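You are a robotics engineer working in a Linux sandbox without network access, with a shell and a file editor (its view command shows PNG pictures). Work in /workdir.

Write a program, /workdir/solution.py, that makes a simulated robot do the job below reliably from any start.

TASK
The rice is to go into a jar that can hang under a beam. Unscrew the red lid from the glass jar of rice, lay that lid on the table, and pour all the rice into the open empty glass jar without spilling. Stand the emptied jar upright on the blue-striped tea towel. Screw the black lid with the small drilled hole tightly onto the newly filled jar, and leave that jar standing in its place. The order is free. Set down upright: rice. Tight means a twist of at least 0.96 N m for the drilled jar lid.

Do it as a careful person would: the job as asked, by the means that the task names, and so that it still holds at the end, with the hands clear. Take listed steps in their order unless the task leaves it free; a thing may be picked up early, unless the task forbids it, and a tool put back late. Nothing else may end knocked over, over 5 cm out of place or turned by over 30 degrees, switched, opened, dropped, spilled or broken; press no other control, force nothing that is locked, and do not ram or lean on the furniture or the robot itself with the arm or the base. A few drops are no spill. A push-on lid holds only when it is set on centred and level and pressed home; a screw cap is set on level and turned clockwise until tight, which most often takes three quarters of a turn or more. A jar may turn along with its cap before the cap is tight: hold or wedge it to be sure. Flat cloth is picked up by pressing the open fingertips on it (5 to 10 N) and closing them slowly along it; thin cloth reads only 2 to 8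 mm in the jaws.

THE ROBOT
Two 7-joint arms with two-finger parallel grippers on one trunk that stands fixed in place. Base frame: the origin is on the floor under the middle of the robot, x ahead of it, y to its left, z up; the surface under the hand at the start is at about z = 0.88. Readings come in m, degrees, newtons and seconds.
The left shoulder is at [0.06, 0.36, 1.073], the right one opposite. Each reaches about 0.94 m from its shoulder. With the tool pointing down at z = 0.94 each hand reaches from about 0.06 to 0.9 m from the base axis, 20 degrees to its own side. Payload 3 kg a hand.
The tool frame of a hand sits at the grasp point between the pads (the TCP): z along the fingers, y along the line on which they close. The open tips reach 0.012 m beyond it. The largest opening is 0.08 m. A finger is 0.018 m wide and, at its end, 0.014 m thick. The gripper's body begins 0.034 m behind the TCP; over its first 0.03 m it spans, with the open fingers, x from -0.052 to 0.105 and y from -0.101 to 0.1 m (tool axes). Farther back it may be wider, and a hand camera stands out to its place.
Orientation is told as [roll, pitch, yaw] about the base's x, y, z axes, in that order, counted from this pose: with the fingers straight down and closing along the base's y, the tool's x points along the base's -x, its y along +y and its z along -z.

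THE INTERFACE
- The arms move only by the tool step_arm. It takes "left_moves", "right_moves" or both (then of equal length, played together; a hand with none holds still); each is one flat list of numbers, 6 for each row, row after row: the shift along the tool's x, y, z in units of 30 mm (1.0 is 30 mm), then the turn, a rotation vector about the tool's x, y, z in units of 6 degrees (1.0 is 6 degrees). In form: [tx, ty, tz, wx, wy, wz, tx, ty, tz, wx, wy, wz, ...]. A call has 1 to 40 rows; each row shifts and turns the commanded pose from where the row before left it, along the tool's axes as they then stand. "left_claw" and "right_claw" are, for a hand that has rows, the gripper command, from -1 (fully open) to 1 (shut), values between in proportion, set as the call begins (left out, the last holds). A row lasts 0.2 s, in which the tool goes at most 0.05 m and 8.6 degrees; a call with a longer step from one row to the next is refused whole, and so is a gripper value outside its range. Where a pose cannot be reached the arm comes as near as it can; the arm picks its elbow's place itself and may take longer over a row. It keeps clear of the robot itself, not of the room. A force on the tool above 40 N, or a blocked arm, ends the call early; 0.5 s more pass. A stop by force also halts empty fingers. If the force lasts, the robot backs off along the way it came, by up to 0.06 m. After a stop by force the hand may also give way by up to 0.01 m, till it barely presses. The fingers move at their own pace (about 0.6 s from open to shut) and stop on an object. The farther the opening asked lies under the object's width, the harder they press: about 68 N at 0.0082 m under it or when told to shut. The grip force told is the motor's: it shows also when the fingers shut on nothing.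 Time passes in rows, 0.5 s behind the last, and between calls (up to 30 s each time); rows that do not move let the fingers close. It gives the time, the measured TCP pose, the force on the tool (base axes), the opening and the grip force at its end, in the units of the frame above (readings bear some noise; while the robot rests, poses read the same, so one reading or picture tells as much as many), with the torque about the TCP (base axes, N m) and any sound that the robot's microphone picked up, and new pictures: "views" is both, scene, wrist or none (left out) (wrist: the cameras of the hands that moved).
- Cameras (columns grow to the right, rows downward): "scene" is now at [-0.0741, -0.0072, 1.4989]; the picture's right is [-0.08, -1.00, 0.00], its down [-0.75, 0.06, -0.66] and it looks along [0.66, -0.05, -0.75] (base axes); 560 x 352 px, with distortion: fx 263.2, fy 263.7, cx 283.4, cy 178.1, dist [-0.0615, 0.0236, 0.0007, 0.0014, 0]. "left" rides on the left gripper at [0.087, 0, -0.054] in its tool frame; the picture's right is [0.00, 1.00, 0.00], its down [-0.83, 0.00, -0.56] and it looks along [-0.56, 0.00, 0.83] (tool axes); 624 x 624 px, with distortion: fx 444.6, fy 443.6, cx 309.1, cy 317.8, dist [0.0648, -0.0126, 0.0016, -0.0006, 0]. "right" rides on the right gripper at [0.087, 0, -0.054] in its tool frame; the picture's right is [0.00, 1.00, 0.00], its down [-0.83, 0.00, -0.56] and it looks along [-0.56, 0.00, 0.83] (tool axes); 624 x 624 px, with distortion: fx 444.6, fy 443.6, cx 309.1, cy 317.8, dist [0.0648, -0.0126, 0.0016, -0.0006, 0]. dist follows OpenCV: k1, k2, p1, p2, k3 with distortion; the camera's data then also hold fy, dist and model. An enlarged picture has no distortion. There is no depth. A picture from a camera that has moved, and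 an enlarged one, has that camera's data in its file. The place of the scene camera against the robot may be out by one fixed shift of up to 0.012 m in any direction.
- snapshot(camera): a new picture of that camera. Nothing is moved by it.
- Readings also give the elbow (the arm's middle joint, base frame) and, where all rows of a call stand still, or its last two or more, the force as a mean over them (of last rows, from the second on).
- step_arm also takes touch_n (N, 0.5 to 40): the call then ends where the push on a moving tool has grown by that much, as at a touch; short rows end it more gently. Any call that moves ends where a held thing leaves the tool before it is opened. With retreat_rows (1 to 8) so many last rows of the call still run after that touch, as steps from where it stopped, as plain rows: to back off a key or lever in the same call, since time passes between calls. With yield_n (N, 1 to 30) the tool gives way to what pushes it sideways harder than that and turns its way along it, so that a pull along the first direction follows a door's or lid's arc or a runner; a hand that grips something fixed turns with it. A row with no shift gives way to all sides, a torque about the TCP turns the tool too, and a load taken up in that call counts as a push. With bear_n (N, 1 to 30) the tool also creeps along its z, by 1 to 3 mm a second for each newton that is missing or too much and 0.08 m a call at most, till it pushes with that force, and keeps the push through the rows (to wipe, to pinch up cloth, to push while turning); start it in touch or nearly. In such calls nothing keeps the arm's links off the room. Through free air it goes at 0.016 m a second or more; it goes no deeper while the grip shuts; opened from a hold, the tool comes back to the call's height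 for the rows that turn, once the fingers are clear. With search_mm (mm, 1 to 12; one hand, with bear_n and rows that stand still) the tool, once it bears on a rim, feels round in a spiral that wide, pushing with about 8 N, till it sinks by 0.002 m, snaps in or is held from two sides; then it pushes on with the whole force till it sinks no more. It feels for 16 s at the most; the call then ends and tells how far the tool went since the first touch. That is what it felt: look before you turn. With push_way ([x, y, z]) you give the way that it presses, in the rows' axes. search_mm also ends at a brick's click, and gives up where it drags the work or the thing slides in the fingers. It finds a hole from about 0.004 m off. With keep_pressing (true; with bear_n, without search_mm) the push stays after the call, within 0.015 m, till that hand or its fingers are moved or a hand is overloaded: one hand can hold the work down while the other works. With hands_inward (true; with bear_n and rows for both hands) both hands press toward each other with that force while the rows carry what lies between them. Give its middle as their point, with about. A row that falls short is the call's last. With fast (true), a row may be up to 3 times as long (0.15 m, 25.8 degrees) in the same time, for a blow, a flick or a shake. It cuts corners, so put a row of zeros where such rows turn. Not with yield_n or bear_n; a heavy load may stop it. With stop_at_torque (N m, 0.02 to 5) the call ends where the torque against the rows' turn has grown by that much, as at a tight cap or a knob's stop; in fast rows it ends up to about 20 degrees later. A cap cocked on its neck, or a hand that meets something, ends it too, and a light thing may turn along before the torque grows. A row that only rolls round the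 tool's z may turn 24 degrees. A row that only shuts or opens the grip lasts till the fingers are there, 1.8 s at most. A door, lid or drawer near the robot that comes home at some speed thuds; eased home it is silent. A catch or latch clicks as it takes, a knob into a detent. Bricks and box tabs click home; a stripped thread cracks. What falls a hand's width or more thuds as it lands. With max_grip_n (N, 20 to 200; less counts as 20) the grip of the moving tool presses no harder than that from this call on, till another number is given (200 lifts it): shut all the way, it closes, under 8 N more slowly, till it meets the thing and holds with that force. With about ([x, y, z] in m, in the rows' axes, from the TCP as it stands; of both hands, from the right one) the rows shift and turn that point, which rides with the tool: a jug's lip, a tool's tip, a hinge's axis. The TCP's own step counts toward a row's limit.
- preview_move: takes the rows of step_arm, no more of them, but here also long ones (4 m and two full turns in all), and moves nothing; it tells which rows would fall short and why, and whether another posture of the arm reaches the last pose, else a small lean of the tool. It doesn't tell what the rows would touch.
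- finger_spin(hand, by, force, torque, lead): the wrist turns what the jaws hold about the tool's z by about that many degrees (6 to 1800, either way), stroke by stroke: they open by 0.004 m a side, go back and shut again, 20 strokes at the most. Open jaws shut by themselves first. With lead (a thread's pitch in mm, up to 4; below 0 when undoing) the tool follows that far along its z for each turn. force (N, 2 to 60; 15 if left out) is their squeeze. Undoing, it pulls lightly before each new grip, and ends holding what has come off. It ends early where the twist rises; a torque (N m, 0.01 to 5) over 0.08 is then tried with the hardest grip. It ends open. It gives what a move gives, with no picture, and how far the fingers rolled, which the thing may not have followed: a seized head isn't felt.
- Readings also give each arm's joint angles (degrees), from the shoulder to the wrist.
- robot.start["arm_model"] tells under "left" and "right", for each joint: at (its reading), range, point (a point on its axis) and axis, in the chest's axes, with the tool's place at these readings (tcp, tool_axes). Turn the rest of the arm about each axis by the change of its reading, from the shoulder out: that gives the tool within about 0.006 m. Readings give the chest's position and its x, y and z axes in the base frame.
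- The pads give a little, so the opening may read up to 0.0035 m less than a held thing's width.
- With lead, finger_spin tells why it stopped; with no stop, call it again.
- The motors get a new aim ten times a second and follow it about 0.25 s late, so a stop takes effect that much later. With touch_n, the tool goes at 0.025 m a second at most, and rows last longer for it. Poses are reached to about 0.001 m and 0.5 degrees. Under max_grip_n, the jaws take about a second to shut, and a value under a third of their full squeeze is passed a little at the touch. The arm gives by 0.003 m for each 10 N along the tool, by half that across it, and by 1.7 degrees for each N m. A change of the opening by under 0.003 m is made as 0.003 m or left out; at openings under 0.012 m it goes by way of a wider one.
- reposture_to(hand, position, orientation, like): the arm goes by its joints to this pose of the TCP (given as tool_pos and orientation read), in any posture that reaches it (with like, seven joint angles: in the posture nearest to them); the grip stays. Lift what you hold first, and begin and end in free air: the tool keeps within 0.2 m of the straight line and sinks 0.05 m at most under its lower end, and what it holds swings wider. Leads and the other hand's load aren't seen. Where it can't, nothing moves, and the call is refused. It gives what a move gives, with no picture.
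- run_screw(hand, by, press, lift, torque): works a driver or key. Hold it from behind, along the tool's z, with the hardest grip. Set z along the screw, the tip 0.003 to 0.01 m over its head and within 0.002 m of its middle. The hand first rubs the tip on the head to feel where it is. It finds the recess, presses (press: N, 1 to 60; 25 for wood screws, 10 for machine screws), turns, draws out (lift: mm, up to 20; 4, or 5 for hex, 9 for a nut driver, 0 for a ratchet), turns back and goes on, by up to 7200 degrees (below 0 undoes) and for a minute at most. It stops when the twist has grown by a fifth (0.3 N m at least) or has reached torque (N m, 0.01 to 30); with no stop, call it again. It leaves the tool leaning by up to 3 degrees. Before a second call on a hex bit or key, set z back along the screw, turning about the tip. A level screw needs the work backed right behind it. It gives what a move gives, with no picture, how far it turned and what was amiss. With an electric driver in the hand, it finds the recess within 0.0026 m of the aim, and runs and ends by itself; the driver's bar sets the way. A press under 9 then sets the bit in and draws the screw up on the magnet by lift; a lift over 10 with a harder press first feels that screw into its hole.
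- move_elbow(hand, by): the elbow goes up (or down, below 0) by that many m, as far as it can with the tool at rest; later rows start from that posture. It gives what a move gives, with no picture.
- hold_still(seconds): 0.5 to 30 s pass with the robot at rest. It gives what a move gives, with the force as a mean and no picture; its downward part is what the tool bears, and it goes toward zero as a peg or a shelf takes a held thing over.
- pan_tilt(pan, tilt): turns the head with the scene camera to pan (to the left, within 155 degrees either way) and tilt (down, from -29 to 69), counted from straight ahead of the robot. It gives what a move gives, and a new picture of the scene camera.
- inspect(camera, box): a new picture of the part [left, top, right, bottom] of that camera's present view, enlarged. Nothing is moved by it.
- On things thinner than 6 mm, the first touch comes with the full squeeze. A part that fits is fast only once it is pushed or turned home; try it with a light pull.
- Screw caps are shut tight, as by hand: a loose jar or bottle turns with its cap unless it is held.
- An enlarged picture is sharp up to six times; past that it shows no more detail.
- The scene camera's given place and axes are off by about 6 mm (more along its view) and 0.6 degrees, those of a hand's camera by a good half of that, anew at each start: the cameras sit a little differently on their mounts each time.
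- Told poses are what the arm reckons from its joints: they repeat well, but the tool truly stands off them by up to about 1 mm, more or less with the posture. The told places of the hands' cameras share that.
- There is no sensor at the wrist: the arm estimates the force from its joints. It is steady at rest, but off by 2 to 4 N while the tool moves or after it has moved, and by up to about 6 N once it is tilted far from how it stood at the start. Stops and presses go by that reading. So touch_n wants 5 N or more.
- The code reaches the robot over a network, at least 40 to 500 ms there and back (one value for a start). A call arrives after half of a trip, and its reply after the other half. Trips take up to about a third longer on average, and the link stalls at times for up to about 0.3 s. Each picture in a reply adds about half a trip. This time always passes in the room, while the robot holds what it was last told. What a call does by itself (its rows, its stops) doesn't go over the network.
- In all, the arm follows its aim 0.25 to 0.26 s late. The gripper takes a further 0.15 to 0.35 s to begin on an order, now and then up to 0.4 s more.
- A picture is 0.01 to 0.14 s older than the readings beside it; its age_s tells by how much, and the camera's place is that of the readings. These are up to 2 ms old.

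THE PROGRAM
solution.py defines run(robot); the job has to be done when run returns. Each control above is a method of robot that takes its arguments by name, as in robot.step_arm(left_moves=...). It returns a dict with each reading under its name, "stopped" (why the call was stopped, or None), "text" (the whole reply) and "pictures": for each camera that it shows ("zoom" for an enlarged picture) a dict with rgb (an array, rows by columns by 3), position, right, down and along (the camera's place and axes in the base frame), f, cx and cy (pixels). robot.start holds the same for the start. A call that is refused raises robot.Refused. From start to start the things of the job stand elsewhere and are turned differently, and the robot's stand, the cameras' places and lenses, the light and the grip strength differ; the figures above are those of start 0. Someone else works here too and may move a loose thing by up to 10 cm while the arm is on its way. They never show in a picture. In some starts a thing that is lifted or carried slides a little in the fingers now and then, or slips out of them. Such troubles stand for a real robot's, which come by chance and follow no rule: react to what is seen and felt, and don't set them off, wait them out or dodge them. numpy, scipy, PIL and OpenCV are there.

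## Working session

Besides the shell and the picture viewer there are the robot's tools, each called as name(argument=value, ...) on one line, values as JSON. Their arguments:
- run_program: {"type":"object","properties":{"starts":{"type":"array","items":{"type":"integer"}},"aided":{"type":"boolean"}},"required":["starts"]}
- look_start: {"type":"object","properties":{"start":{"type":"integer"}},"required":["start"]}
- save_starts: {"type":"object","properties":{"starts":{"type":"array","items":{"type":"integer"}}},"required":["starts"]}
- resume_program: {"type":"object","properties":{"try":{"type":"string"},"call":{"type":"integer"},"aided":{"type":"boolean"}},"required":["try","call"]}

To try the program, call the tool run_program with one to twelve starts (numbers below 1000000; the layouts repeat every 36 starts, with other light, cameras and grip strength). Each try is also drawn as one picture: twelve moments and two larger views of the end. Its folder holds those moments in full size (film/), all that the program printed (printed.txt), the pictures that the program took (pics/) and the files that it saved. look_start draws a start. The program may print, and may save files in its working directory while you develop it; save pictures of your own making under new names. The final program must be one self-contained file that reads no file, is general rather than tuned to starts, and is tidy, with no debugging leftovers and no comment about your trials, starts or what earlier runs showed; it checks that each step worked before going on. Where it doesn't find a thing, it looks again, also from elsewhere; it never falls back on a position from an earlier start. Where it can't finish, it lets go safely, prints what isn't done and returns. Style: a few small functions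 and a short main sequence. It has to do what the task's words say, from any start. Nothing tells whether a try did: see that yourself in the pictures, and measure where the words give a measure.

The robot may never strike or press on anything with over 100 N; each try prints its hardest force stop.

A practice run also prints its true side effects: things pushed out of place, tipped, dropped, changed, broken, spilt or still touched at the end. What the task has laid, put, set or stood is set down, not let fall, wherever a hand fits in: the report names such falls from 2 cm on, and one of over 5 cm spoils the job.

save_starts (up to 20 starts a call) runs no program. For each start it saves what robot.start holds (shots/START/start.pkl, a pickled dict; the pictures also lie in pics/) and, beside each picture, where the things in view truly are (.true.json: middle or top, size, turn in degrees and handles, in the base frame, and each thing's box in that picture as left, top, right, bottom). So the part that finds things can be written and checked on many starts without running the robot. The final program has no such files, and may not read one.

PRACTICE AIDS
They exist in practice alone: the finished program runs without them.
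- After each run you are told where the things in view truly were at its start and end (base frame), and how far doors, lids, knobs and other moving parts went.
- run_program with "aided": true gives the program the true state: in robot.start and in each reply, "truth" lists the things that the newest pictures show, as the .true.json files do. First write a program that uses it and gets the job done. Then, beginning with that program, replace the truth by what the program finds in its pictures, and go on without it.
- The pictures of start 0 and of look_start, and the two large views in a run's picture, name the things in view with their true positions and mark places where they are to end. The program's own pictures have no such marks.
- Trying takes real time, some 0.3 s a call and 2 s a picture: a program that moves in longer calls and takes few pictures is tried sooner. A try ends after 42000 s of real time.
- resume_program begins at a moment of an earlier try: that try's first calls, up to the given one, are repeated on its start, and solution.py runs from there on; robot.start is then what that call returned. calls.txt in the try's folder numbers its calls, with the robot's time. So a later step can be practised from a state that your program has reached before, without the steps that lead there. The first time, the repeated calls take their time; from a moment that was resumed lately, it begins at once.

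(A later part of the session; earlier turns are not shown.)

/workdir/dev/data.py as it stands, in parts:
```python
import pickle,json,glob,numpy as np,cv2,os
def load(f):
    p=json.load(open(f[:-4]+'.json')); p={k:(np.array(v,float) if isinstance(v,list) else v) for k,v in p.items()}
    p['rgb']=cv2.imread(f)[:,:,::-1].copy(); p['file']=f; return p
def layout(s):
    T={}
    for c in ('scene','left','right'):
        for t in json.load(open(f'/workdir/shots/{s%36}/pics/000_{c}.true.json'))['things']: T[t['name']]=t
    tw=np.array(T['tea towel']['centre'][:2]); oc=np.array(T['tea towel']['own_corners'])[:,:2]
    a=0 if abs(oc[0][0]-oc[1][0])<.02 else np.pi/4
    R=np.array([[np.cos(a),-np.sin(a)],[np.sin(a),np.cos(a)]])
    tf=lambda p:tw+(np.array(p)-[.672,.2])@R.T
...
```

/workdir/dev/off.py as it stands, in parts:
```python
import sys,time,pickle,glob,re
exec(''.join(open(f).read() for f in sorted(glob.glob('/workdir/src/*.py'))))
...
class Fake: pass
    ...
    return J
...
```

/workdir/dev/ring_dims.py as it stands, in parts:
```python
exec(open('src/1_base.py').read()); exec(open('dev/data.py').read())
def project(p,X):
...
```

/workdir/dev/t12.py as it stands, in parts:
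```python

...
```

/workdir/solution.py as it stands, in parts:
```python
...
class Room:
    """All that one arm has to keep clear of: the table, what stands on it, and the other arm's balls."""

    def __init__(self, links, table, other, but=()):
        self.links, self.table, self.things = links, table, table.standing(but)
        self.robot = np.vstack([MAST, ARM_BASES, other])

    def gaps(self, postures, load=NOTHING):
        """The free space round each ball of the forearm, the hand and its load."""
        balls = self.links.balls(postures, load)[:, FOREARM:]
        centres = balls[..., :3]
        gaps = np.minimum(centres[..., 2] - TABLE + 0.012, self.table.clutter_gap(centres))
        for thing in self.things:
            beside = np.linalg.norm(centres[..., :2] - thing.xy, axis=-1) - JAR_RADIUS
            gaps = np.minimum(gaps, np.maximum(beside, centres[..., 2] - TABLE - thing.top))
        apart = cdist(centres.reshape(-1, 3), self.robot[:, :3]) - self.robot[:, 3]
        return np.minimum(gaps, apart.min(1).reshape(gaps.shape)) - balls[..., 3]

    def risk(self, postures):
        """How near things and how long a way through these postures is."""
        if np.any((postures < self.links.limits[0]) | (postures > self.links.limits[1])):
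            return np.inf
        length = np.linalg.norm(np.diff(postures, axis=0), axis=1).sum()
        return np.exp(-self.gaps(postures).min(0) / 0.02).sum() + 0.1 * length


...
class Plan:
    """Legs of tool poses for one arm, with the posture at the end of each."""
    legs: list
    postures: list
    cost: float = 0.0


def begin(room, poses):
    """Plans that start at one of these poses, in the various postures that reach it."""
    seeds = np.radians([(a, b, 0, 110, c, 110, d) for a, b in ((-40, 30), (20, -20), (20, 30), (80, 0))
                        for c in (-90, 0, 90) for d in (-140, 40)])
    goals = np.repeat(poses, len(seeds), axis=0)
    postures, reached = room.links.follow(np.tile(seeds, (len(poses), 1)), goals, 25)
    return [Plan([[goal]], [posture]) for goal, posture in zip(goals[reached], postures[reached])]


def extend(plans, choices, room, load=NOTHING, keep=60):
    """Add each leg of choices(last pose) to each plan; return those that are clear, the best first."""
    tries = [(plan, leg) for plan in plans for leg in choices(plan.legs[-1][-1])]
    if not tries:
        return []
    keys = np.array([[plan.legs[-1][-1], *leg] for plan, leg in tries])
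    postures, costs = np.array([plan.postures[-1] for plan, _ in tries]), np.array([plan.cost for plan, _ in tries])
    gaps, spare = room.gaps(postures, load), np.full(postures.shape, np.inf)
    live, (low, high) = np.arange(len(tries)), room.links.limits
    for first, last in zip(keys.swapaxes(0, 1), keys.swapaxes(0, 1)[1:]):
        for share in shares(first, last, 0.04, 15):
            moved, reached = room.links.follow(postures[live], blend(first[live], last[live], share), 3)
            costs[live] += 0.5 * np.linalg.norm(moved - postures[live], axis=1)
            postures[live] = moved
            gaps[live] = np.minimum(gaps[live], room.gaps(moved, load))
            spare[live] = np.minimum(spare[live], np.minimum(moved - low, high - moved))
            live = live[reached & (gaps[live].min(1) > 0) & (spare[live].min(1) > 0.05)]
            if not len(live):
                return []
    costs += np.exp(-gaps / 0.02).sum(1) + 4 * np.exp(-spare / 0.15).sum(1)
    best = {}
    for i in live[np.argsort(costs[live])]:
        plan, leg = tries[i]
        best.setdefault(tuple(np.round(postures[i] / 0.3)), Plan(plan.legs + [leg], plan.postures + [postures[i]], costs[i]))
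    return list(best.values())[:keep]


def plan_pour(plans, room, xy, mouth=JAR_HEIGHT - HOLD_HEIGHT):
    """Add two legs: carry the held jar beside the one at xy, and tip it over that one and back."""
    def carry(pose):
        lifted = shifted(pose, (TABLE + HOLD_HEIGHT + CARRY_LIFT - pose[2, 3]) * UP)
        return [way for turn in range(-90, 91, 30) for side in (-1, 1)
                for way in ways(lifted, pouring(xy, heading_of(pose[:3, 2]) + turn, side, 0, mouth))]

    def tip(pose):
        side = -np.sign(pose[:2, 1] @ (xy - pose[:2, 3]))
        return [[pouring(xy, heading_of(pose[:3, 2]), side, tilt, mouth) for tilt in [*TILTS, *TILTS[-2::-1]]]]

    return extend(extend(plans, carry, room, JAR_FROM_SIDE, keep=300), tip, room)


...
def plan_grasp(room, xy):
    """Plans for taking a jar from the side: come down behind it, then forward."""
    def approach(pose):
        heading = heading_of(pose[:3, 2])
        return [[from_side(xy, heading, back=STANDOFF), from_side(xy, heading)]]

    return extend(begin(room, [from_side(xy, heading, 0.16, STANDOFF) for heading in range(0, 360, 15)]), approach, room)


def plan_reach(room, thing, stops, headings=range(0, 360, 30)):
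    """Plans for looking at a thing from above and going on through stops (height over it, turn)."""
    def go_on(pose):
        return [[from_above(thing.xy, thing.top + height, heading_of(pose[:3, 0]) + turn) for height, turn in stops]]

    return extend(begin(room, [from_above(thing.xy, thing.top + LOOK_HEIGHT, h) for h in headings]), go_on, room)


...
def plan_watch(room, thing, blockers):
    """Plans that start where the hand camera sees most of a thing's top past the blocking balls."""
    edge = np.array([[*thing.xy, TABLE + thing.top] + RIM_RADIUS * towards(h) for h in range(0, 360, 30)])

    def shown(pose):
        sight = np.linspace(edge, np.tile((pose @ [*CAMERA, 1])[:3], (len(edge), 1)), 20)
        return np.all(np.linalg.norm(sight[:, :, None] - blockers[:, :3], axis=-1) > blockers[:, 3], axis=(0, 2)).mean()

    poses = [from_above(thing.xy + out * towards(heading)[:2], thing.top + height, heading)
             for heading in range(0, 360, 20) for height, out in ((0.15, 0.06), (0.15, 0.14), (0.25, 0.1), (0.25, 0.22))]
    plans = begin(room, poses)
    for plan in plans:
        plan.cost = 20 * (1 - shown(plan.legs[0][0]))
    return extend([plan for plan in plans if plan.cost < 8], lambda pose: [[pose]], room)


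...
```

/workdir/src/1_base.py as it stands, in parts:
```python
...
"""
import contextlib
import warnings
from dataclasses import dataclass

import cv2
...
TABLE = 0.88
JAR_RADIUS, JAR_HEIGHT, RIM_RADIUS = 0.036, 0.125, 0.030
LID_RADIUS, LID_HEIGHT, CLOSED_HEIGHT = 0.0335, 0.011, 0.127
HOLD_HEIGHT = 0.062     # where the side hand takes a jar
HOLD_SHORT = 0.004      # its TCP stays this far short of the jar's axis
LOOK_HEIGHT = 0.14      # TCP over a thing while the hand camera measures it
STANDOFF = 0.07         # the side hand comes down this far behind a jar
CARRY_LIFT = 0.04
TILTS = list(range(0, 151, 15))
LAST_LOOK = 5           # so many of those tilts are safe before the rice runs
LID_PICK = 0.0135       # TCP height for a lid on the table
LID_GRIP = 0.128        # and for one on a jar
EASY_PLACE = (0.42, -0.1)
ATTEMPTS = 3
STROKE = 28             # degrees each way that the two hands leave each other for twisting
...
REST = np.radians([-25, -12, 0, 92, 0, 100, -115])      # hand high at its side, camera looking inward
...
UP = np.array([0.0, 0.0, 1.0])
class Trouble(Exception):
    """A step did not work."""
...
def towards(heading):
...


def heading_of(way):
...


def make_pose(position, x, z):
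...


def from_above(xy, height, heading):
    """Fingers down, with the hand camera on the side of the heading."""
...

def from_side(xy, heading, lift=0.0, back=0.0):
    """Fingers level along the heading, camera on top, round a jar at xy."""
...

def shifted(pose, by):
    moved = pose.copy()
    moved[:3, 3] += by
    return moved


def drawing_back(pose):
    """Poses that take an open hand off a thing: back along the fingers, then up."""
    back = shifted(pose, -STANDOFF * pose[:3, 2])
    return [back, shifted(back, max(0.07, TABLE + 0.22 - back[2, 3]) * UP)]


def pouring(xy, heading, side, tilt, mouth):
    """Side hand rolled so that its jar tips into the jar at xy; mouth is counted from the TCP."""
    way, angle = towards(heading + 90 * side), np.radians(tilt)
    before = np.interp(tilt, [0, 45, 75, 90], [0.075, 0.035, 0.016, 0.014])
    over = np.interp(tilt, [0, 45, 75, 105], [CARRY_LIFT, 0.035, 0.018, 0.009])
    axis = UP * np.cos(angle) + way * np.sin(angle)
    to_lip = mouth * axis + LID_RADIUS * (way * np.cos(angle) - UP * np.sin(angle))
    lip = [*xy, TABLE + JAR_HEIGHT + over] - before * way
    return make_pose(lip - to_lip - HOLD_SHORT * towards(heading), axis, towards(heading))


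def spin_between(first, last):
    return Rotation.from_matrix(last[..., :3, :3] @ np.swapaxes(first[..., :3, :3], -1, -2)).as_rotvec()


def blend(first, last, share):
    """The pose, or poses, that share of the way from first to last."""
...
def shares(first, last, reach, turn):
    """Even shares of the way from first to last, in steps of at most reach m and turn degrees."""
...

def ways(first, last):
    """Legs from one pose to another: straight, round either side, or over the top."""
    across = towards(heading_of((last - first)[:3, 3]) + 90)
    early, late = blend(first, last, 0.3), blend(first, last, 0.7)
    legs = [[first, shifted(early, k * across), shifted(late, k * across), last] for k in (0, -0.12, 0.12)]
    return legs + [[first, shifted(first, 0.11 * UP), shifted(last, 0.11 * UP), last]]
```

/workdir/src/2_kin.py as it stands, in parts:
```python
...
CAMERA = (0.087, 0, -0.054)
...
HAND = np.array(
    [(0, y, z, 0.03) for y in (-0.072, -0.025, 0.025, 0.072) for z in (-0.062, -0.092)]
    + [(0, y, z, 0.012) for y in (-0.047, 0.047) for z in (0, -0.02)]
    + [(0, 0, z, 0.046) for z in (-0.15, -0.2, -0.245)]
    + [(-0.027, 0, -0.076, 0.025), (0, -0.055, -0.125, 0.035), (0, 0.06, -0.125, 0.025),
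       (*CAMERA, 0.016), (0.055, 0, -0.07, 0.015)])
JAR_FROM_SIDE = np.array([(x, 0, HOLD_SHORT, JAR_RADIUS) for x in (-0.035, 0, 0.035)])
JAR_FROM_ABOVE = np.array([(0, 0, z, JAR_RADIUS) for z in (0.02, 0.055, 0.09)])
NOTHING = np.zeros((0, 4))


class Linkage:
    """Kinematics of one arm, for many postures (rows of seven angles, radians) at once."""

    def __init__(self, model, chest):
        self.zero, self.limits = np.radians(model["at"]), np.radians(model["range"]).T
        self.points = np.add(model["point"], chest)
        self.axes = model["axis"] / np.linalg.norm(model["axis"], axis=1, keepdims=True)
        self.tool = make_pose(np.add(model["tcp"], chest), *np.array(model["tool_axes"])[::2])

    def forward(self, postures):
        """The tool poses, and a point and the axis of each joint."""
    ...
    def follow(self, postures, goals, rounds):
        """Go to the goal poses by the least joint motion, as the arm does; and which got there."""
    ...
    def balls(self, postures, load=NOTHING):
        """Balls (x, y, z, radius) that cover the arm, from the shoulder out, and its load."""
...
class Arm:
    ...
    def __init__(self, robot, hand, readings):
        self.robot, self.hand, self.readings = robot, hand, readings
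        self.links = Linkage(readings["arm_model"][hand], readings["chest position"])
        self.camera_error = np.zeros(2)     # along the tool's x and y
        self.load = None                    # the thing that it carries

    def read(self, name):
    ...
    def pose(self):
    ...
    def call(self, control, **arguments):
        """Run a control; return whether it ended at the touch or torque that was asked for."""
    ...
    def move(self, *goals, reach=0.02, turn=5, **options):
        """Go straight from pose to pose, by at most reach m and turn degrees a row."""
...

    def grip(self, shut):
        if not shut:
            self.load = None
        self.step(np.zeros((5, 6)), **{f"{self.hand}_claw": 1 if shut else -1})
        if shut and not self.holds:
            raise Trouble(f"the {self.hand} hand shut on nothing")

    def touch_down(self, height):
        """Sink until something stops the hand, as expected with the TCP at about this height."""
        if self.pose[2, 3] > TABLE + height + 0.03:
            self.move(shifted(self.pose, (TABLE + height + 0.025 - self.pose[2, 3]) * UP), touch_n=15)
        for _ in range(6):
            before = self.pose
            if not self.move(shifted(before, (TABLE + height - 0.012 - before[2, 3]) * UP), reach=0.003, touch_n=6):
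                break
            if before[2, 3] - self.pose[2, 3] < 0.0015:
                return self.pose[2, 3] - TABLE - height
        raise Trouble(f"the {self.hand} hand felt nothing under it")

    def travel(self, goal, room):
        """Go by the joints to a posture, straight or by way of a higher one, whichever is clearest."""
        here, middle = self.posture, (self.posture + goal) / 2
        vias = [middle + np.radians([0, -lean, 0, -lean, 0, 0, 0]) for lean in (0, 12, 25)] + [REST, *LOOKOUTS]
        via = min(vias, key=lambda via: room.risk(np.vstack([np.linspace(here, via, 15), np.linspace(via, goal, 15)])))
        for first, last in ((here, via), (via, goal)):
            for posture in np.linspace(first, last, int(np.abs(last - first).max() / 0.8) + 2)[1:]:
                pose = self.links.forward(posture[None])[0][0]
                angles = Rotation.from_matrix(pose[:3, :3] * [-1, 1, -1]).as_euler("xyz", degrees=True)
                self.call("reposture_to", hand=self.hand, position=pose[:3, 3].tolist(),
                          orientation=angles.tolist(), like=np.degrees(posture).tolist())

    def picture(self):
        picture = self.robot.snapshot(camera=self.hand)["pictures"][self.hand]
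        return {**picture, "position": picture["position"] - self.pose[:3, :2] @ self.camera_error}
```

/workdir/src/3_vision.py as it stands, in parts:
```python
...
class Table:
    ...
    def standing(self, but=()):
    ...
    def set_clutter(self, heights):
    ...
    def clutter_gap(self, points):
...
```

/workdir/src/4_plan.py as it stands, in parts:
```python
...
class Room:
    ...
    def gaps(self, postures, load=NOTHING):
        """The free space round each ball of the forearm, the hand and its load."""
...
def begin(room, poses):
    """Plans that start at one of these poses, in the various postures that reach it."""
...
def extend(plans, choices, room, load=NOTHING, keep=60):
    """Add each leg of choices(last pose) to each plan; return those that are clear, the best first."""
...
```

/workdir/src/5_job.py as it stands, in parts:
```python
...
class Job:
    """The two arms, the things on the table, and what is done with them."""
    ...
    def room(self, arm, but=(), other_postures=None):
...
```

run_program(starts=[38], aided=true)

```text
start 38: the program crashed; ended at 26 s after 14 calls; force stops 0; side effects: none; picture: runs/021_start38/film.png
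truly, at the start (base frame, m): rice jar middle [0.25, 0.007, 0.942], turned 132.0 degrees; jam jar middle [0.432, 0.014, 0.942], turned 91.0 degrees; tea towel middle [0.672, 0.2, 0.881], its own corners [[0.488, 0.329, 0.882], [0.486, 0.086, 0.881], [0.847, 0.077, 0.882], [0.85, 0.32, 0.882]], 100% lying open; timber block middle [0.54, -0.21, 0.902], turned -86.0 degrees; drill driver chuck middle [0.613, -0.505, 1.098], turned to 0.0 degrees (shut 0.0, open 360.0); jar lid middle [0.25, 0.007, 1.001], turned 132.0 degrees
truly, at the end (base frame, m): rice jar middle [0.25, 0.007, 0.942], turned 132.0 degrees; jam jar middle [0.432, 0.014, 0.942], turned 91.0 degrees; tea towel middle [0.672, 0.2, 0.881], its own corners [[0.488, 0.329, 0.882], [0.486, 0.086, 0.881], [0.847, 0.077, 0.882], [0.85, 0.32, 0.882]], 100% lying open; drill driver chuck middle [0.613, -0.505, 1.098], turned to 0.0 degrees (shut 0.0, open 360.0); drill driver middle [0.56, -0.586, 1.017], turned 55.0 degrees; screw tin middle [0.53, -0.4, 0.888], turned -90.0 degrees; drill driver battery release middle [0.602, -0.524, 0.91], turned to -0.0 degrees (shut 0.0, open 10.0)
truly, parts that move: drill driver chuck turns from 0 (shut) to 360 (open) degrees: 0 at the start, 0 to 0 on the way, 0 at the end; drill driver battery release turns from 0 (shut) to 10 (open) degrees: -0 at the start, -0 to -0 on the way, -0 at the end
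Traceback (most recent call last):
  File "solution.py", line 967, in run
    P=make_pose([.5,-.4,1.32],xx/np.linalg.norm(xx),z/np.linalg.norm(z)); room=J.room(R); J.travel(R,extend(begin(room,[P]),lambda p:[[p]],room)[0].postures[0])
                                                                                          ~~~~~~~~^^^^^^^^^^^^^^^^^^^^^^^^^^^^^^^^^^^^^^^^^^^^^^^^^^^^^^^^^^^^^^
  File "solution.py", line 652, in travel
    arm.travel(posture, self.room(arm))
    ~~~~~~~~~~^^^^^^^^^^^^^^^^^^^^^^^^^
  File "solution.py", line 268, in travel
    self.call("reposture_to", hand=self.hand, position=pose[:3, 3].tolist(),
    ~~~~~~~~~^^^^^^^^^^^^^^^^^^^^^^^^^^^^^^^^^^^^^^^^^^^^^^^^^^^^^^^^^^^^^^^
  File "solution.py", line 218, in call
    reply = getattr(self.robot, control)(**arguments)
Refused: it found no way there; nothing moved
```

```bash
cd /workdir && tail -4 runs/021_start38/calls.txt; cat > dev/t13.py <<'E'
exec(open('/workdir/dev/off.py').read())
r=Fake(); r.start=pickle.load(open('/workdir/shots/2/start.pkl','rb')); J=Job(r); J.table.set_clutter(np.full(J.table.grid.shape[:2],0.13)*(J.table.grid[...,0]>0.15)); L,R=J.arms
for a in J.arms: a.readings[a.hand+'_joint angles']=np.degrees(REST)
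d=np.array([-.15,1,-.15]); d/=np.linalg.norm(d); x=np.cross(np.cross(d,UP),d); x/=np.linalg.norm(x); z=d*.83+x*.56; xx=x*.83-d*.56
P=make_pose([.5,-.4,1.32],xx/np.linalg.norm(xx),z/np.linalg.norm(z)); room=J.room(R)
for p in extend(begin(room,[P]),lambda p:[[p]],room)[:5]: print(np.degrees(p.postures[0]),p.cost)
g=extend(begin(room,[P]),lambda p:[[p]],room)[0].postures[0]
R.call=lambda c,**k:print({a:np.round(b,2).tolist() for a,b in k.items() if a!='hand'},room.gaps(np.radians([k['like']])).min())
R.travel(g,room)
E
python3 dev/t13.py
```

```text
10 19.4 s reposture_to
11 21.2 s reposture_to
12 23.1 s reposture_to
13 25.0 s reposture_to
[ 65.461 -22.415 -88.833 120.181  80.711 117.779  71.228] 0.029744922816586042
[ 68.155  -9.254 -97.09  119.909  88.781 129.209  70.228] 0.03778433474781849
[-39.062   1.439   6.394 119.988  94.789 136.985  70.481] 0.05505268537113694
[-12.678   1.521 -20.272 120.001  95.277 137.576  70.54 ] 0.057378778773952366
[ -8.458   1.568 -24.543 120.003  95.365 137.683  70.552] 0.057817110465016884
{'position': [0.48, -0.51, 1.32], 'orientation': [7.85, -16.11, 61.02], 'like': [-9.92, -13.74, -14.81, 96.7, 13.45, 102.96, -83.96]} 0.20500000000000002
{'position': [0.47, -0.46, 1.31], 'orientation': [31.57, -19.67, 29.08], 'like': [5.15, -15.47, -29.61, 101.39, 26.9, 105.93, -52.92]} 0.20500000000000002
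{'position': [0.47, -0.43, 1.31], 'orientation': [56.08, -3.28, 5.66], 'like': [20.23, -17.21, -44.42, 106.09, 40.36, 108.89, -21.89]} 0.20500000000000002
{'position': [0.47, -0.4, 1.32], 'orientation': [74.48, 25.75, -0.52], 'like': [35.31, -18.94, -59.22, 110.79, 53.81, 111.85, 9.15]} 0.20500000000000002
{'position': [0.48, -0.4, 1.32], 'orientation': [101.19, 57.13, 17.86], 'like': [50.38, -20.68, -74.03, 115.48, 67.26, 114.82, 40.19]} 0.20500000000000002
{'position': [0.5, -0.4, 1.32], 'orientation': [180.0, 64.43, 98.53], 'like': [65.46, -22.41, -88.83, 120.18, 80.71, 117.78, 71.23]} 0.135
```

```bash
cd /workdir && python3 - <<'E'
s=open('src/2_kin.py').read()
old=s[s.index("        for first, last in ((here, via), (via, goal)):"):s.index("    def picture(self):")]
new='''        for first, last in ((here, via), (via, goal)):
            for posture in np.linspace(first, last, int(np.abs(last - first).max() / 0.8) + 2)[1:]:
                poses = self.links.forward(np.linspace(self.posture, posture, 5)[1:])[0]
                angles = Rotation.from_matrix(poses[-1, :3, :3] * [-1, 1, -1]).as_euler("xyz", degrees=True)
                try:
                    self.call("reposture_to", hand=self.hand, position=poses[-1, :3, 3].tolist(),
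                              orientation=angles.tolist(), like=np.degrees(posture).tolist())
                except self.robot.Refused:
                    self.move(*poses)

'''
s=s.replace(old,new)
open('src/2_kin.py','w').write(s)
E
cat src/*.py dev/t12.py > solution.py
```

```text
(no output)
```

run_program(starts=[38], aided=true)

```text
start 38: the program ran to its end; ended at 75 s after 45 calls; force stops 0; side effects: none; picture: runs/022_start38/film.png
truly, at the start (base frame, m): rice jar middle [0.25, 0.007, 0.942], turned 132.0 degrees; jam jar middle [0.432, 0.014, 0.942], turned 91.0 degrees; tea towel middle [0.672, 0.2, 0.881], its own corners [[0.488, 0.329, 0.882], [0.486, 0.086, 0.881], [0.847, 0.077, 0.882], [0.85, 0.32, 0.882]], 100% lying open; timber block middle [0.54, -0.21, 0.902], turned -86.0 degrees; drill driver chuck middle [0.613, -0.505, 1.098], turned to 0.0 degrees (shut 0.0, open 360.0); jar lid middle [0.25, 0.007, 1.001], turned 132.0 degrees
truly, at the end (base frame, m): rice jar middle [0.25, 0.007, 0.942], turned 132.0 degrees; jam jar middle [0.432, 0.014, 0.942], turned 91.0 degrees; tea towel middle [0.672, 0.2, 0.881], its own corners [[0.488, 0.329, 0.882], [0.486, 0.086, 0.881], [0.847, 0.077, 0.882], [0.85, 0.32, 0.882]], 100% lying open; drill driver chuck middle [0.613, -0.505, 1.098], turned to 0.0 degrees (shut 0.0, open 360.0); drill driver middle [0.56, -0.586, 1.017], turned 55.0 degrees; drilled jar lid middle [0.34, 0.14, 0.885], turned -90.0 degrees; jar lid middle [0.25, 0.007, 1.001], turned 132.0 degrees; screw tin middle [0.53, -0.4, 0.888], turned -90.0 degrees; drill driver battery release middle [0.602, -0.524, 0.91], turned to -0.0 degrees (shut 0.0, open 10.0)
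truly, parts that move: drill driver chuck turns from 0 (shut) to 360 (open) degrees: 0 at the start, 0 to 0 on the way, 0 at the end; drill driver battery release turns from 0 (shut) to 10 (open) degrees: -0 at the start, -0 to -0 on the way, -0 at the end
```

```bash
cd /workdir && cat > dev/t11.py <<'E'
exec(open('/workdir/dev/off.py').read())
r=Fake(); r.start=pickle.load(open('/workdir/shots/2/start.pkl','rb')); J=Job(r); a=J.arms[0]
ims=[]; run='runs/022_start38/'
for q,f in zip(json.load(open(run+'q.json')),sorted(glob.glob(run+'pics/*right.png'))[1:]):
    p=load(f); im=p['rgb'][...,::-1].copy()
    for i,b in enumerate(a.links.balls(np.array([q]))[0]):
        d=b[:3]-p['position']; z=d@p['along']; x,y=(d@p['right'])/z,(d@p['down'])/z; k=1+p['dist'][0]*(x*x+y*y)
        if z>.05: cv2.circle(im,(int(p['cx']+p['f']*x*k),int(p['cy']+p['f']*y*k)),int(p['f']*b[3]/z),(0,0,255) if 9<=i<=11 else (0,255,0),1)
    ims.append(im[40:560,40:600])
cv2.imwrite('dev/v.png',np.vstack([np.hstack(ims[:3]),np.hstack(ims[3:])]))
E
python3 dev/t11.py
```

```text
(no output)
```

View /workdir/dev/v.png

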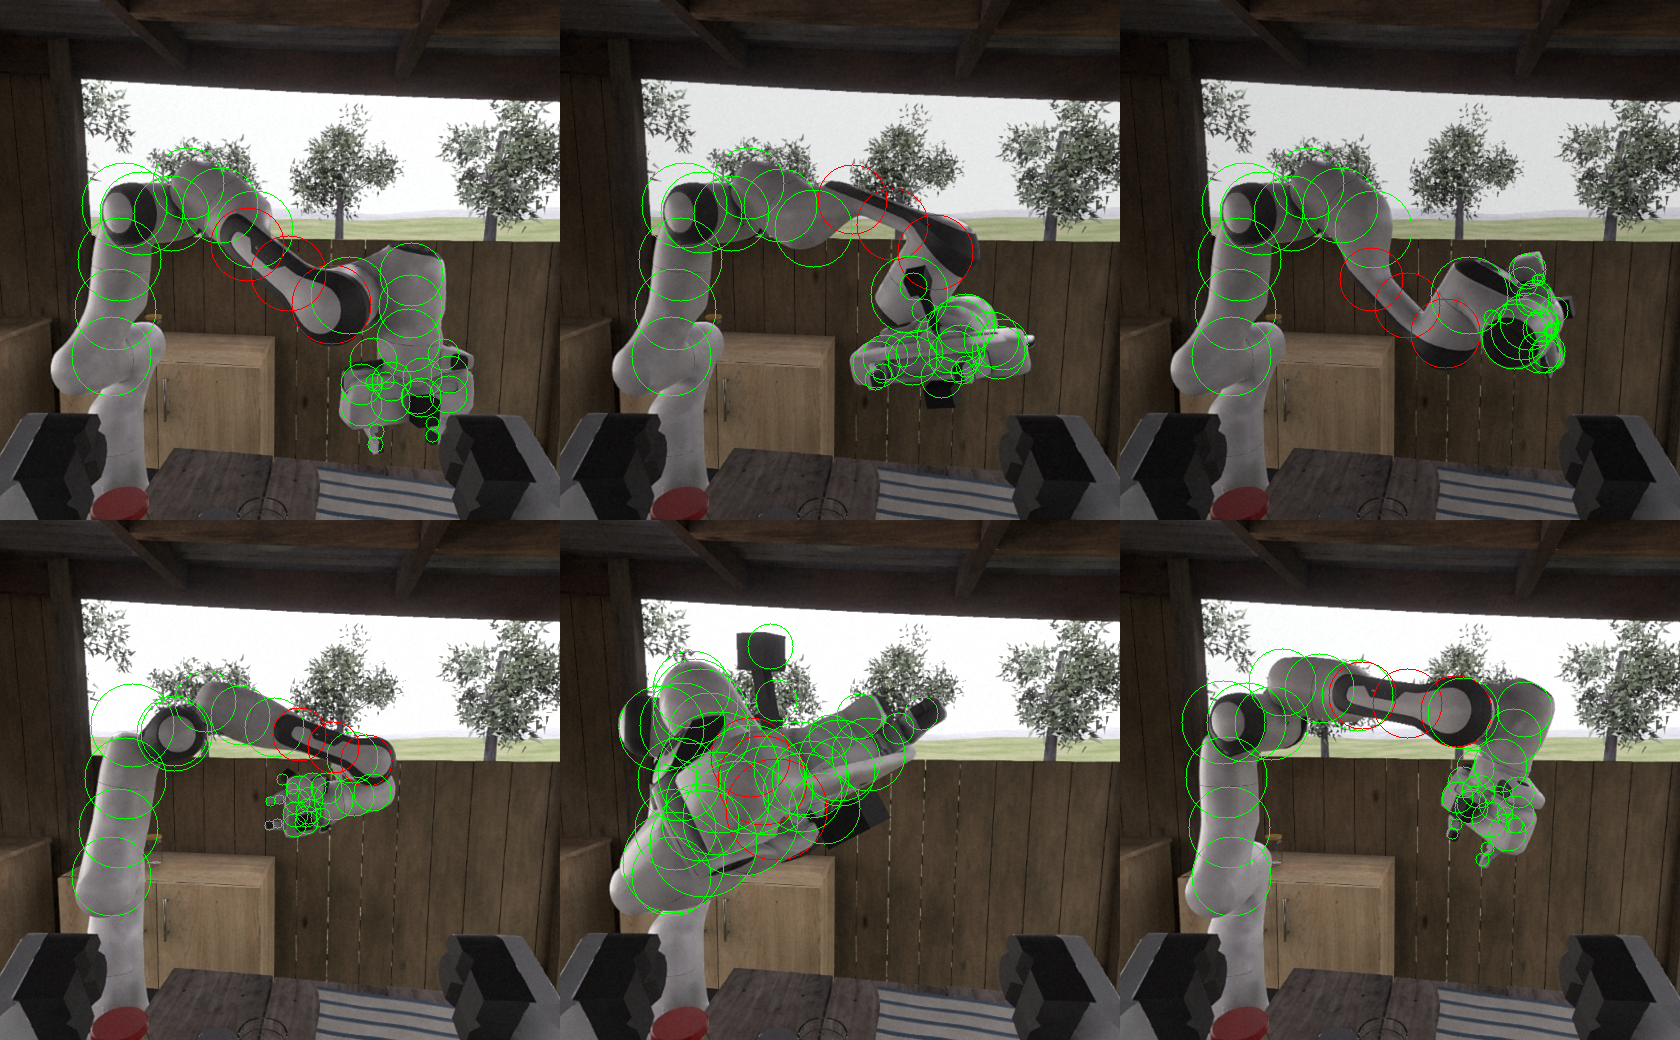

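```bash
cd /workdir
cp -r src dev/src_v1 && python3 - <<'E'
import re
s=open('src/1_base.py').read()
s=s.replace("""LID_PICK = 0.0135       # TCP height for a lid on the table
LID_GRIP = 0.128        # and for one on a jar
""","""LID_GRIP = 0.128        # TCP height for twisting a lid on a jar
""")
s=s.replace("ATTEMPTS = 3","ATTEMPTS = 4")
old=s[s.index("def shifted("):s.index("def pouring(")]
s=s.replace(old,'''def shifted(pose, by):
    moved = pose.copy()
    moved[:3, 3] += by
    return moved


def height_of(pose):
    return pose[2, 3] - TABLE


def at_height(pose, height):
    return shifted(pose, (height - height_of(pose)) * UP)


def placed(pose, xy, height, turn):
    """The pose turned about the vertical and brought to another place."""
    spin = Rotation.from_euler("z", turn, degrees=True).as_matrix()
    return make_pose([*xy, TABLE + height], spin @ pose[:3, 0], spin @ pose[:3, 2])


def drawing_back(pose):
    """Poses that take an open hand off a thing: back along the fingers, then up."""
    back = shifted(pose, -STANDOFF * pose[:3, 2])
    return [back, at_height(back, max(height_of(back) + 0.07, 0.22))]


''')
old=s[s.index("def ways("):]
s=s.replace(old,'''def ways(first, last):
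    """Legs that rise, cross over and sink to the last pose: straight, round either side, or higher up."""
    across = towards(heading_of((last - first)[:3, 3]) + 90)
    for aside, higher in ((0, 0), (-0.12, 0), (0.12, 0), (0, 0.11)):
        start, end = (at_height(pose, max(height_of(first), height_of(last)) + higher) for pose in (first, last))
        yield [start, *(shifted(blend(start, end, share), aside * across) for share in (0.3, 0.7)), end, last]


''')
open('src/1_base.py','w').write(s)

s=open('src/2_kin.py').read()
s=s.replace("(*CAMERA, 0.016)","(*CAMERA, 0.02)")
old=s[s.index("JAR_FROM_SIDE ="):s.index("class Linkage")]
s=s.replace(old,'''NOTHING = np.zeros((0, 4))
# Ways to hold a thing: the TCP's height while it stands on the table, and the balls that cover it.
Grip = namedtuple("Grip", "height balls")
BY_SIDE = Grip(HOLD_HEIGHT, np.array([(x, 0, HOLD_SHORT, JAR_RADIUS) for x in (-0.035, 0, 0.035)]))
BY_NECK = Grip(0.117, np.array([(0, 0, z, JAR_RADIUS) for z in (0.02, 0.055, 0.09)]))
BY_EDGE = Grip(0.012, np.array([(x, 0, 0.003, 0.012) for x in (-0.025, 0.025)]))


''')
s=s.replace("""        self.load = None                    # the thing that it carries
""","""        self.load = self.grip = None        # the thing that it carries, and how
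""")
s=s.replace("def grip(self, shut):","def jaws(self, shut):")
old=s[s.index("    def touch_down("):s.index("    def travel(")]
s=s.replace(old,'''    def touch_down(self, height):
        """Sink until something stops the hand, as expected with the TCP at about this height."""
        for _ in range(6):
            before = self.pose
            if not self.move(at_height(before, height - 0.012), reach=0.003, touch_n=6):
                break
            if height_of(before) - height_of(self.pose) < 0.0015:
                return
        raise Trouble(f"the {self.hand} hand felt nothing under it")

''')
open('src/2_kin.py','w').write(s)
s=open('src/1_base.py').read()
s=s.replace("import warnings\nfrom dataclasses","import warnings\nfrom collections import namedtuple\nfrom dataclasses")
open('src/1_base.py','w').write(s)
E
cat > src/4_plan.py <<'E'
# ---------------------------------------------------------------- planning

FOREARM = 6     # the first ball beyond the elbow
MAST = np.array([(-0.15, 0, z, 0.1) for z in np.arange(1.0, 1.6, 0.1)])
ARM_BASES = np.array([(0.06, y, z, 0.155) for y in (-0.36, 0.36) for z in (0.87, 0.97, 1.07)])
ARM_MARGINS = np.r_[[0.045] * FOREARM, [0.015] * 7, [0] * len(HAND)]    # the robot keeps these to itself
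TURNING = [(LOOK_HEIGHT, 60), (LOOK_HEIGHT, -60)]
TWISTING = [(0.002, STROKE), (0.002, -STROKE), (0.04, -STROKE)]


class Room:
    """All that one arm has to keep clear of: the table, what stands on it, and the other arm's balls."""

    def __init__(self, links, table, other, but=()):
        self.links, self.table, self.things = links, table, table.standing(but)
        self.robot = np.vstack([MAST, ARM_BASES, *(other + np.outer(ARM_MARGINS, [0, 0, 0, 1]))])

    def gaps(self, postures, load=NOTHING):
        """The free space round each ball of the forearm, the hand and its load."""
        balls = self.links.balls(postures, load)[:, FOREARM:]
        centres = balls[..., :3]
        gaps = np.minimum(centres[..., 2] - TABLE + 0.012, self.table.clutter_gap(centres))
        for thing in self.things:
            beside = np.linalg.norm(centres[..., :2] - thing.xy, axis=-1) - JAR_RADIUS
            gaps = np.minimum(gaps, np.maximum(beside, centres[..., 2] - TABLE - thing.top) - 0.005)
        apart = cdist(centres.reshape(-1, 3), self.robot[:, :3]) - self.robot[:, 3]
        return np.minimum(gaps, apart.min(1).reshape(gaps.shape)) - balls[..., 3]

    def risk(self, postures):
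        """How near things and how long a way through these postures is."""
        if np.any((postures < self.links.limits[0]) | (postures > self.links.limits[1])):
            return np.inf
        length = np.linalg.norm(np.diff(postures, axis=0), axis=1).sum()
        return np.exp(-self.gaps(postures).min(0) / 0.02).sum() + 0.1 * length


@dataclass
class Plan:
    """Legs of tool poses for one arm, with the posture at the end of each."""
    legs: list
    postures: list
    cost: float = 0.0


def begin(room, poses):
    """Plans that start at one of these poses, in the various postures that reach it."""
    seeds = np.radians([(a, b, 0, 110, c, 110, d) for a, b in ((-40, 30), (20, -20), (20, 30), (80, 0))
                        for c in (-90, 0, 90) for d in (-140, 40)])
    goals = np.repeat(poses, len(seeds), axis=0)
    postures, reached = room.links.follow(np.tile(seeds, (len(poses), 1)), goals, 25)
    return [Plan([[goal]], [posture]) for goal, posture in zip(goals[reached], postures[reached])]


def extend(plans, choices, room, load=NOTHING, keep=60):
    """Add each leg of choices(last pose) to each plan; return those that are clear, the best first."""
    tries = [(plan, leg) for plan in plans for leg in choices(plan.legs[-1][-1])]
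    if not tries:
        return []
    keys = np.array([[plan.legs[-1][-1], *leg] for plan, leg in tries])
    postures, costs = np.array([plan.postures[-1] for plan, _ in tries]), np.array([plan.cost for plan, _ in tries])
    gaps, spare = room.gaps(postures, load), np.full(postures.shape, np.inf)
    floor = np.minimum(gaps, 0) - 1e-3 if len(plans) == 1 else 0 * gaps
    live, (low, high) = np.arange(len(tries)), room.links.limits
    for first, last in zip(keys.swapaxes(0, 1), keys.swapaxes(0, 1)[1:]):
        for share in shares(first, last, 0.035, 10):
            moved, reached = room.links.follow(postures[live], blend(first[live], last[live], share), 3)
            costs[live] += 0.5 * np.linalg.norm(moved - postures[live], axis=1)
            postures[live] = moved
            gaps[live] = np.minimum(gaps[live], room.gaps(moved, load))
            spare[live] = np.minimum(spare[live], np.minimum(moved - low, high - moved))
            live = live[reached & np.all(gaps[live] > floor[live], axis=1) & (spare[live].min(1) > 0.05)]
            if not len(live):
                return []
    costs += np.exp(-gaps / 0.02).sum(1) + 4 * np.exp(-spare / 0.15).sum(1)
    costs += 10 * np.linalg.norm(np.diff(keys[..., :3, 3], axis=1), axis=-1).sum(1)
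    best = {}
    for i in live[np.argsort(costs[live])]:
        plan, leg = tries[i]
        best.setdefault(tuple(np.round(postures[i] / 0.3)), Plan(plan.legs + [leg], plan.postures + [postures[i]], costs[i]))
    return list(best.values())[:keep]


def plan_grasp(room, xy):
    """Plans for taking a jar from the side: come down behind it, then forward."""
    def approach(pose):
        heading = heading_of(pose[:3, 2])
        return [[from_side(xy, heading, back=STANDOFF), from_side(xy, heading)]]

    return extend(begin(room, [from_side(xy, heading, 0.16, STANDOFF) for heading in range(0, 360, 15)]), approach, room)


def plan_reach(room, thing, stops=((LOOK_HEIGHT, 0),), headings=range(0, 360, 30)):
    """Plans for looking at a thing from above and going on through stops (height over it, turn)."""
    plans = begin(room, [from_above(thing.xy, thing.top + LOOK_HEIGHT, heading) for heading in headings])
    return extend(plans, lambda pose: [[placed(pose, thing.xy, thing.top + up, turn) for up, turn in stops]], room)


def plan_pick(room, thing, grip):
    return plan_reach(room, thing, [(grip.height - thing.top, 0)])


def plan_set_down(plans, room, spots, grip):
    """Add two legs: carry the load over one of the spots, and set it down and draw back."""
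    def carry(pose):
        return [way for spot in spots for turn in range(-90, 91, 30)
                for way in ways(pose, placed(pose, spot, grip.height + CARRY_LIFT, turn))]

    def leave(pose):
        down = at_height(pose, grip.height)
        return [[down, *drawing_back(down)]]

    return extend(extend(plans[:30], carry, room, grip.balls, keep=200), leave, room)


def plan_pour(plans, room, xy):
    """Add two legs: carry the held jar beside the one at xy, and tip it over that one and back."""
    def carry(pose):
        return [way for turn in range(-90, 91, 30) for side in (-1, 1)
                for way in ways(pose, pouring(xy, heading_of(pose[:3, 2]) + turn, side, 0))]

    def tip(pose):
        return [tipping(pose, xy, TILTS + TILTS[-2::-1])]

    return extend(extend(plans, carry, room, BY_SIDE.balls, keep=300), tip, room)


def plan_cap(plans, room, jar, heading):
    """Add two legs: carry the held lid over a jar, and set it on and twist it there."""
    over = from_above(jar.xy, CLOSED_HEIGHT + CARRY_LIFT, heading + STROKE)
    twists = [from_above(jar.xy, CLOSED_HEIGHT + up, heading + turn) for up, turn in TWISTING]
    plans = extend(plans, lambda pose: ways(pose, over), room, BY_EDGE.balls)
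    room = copy.copy(room)
    room.things = [thing for thing in room.things if thing is not jar]
    return extend(plans, lambda _: [twists], room)


def plan_watch(room, thing, blockers):
    """Plans that start where the hand camera sees most of a thing's top past the blocking balls."""
    edge = np.array([[*thing.xy, TABLE + thing.top] + RIM_RADIUS * towards(h) for h in range(0, 360, 30)])

    def shown(pose):
        sight = np.linspace(edge, np.tile((pose @ [*CAMERA, 1])[:3], (len(edge), 1)), 20)
        return np.all(np.linalg.norm(sight[:, :, None] - blockers[:, :3], axis=-1) > blockers[:, 3], axis=(0, 2)).mean()

    poses = [from_above(thing.xy + out * towards(heading)[:2], thing.top + height, heading)
             for heading in range(0, 360, 20) for height, out in ((0.15, 0.06), (0.15, 0.14), (0.25, 0.1), (0.25, 0.22))]
    plans = begin(room, poses)
    for plan in plans:
        plan.cost = 20 * (1 - shown(plan.legs[0][0]))
    return extend([plan for plan in plans if plan.cost < 8], lambda pose: [[pose]], room)


E
python3 - <<'E'
s=open('/workdir/src/1_base.py').read()
s=s.replace("import contextlib\n","import contextlib\nimport copy\n")
s=s.replace('''def pouring(xy, heading, side, tilt, mouth):
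    """Side hand rolled so that its jar tips into the jar at xy; mouth is counted from the TCP."""''','''def pouring(xy, heading, side, tilt, slid=0.0):
    """Side hand rolled so that its jar, which has slid down by so much, tips into the jar at xy."""''')
s=s.replace("to_lip = mouth * axis +","to_lip = (JAR_HEIGHT - HOLD_HEIGHT - slid) * axis +")
s=s.replace('''def spin_between(''','''def tipping(pose, xy, tilts, slid=0.0):
    """Pouring poses at these tilts for a hand that has come beside the jar at xy."""
    side = -np.sign(pose[:2, 1] @ (xy - pose[:2, 3]))
    return [pouring(xy, heading_of(pose[:3, 2]), side, tilt, slid) for tilt in tilts]


def spin_between(''',1)
open('/workdir/src/1_base.py','w').write(s)
E
```

```text
(no output)
```

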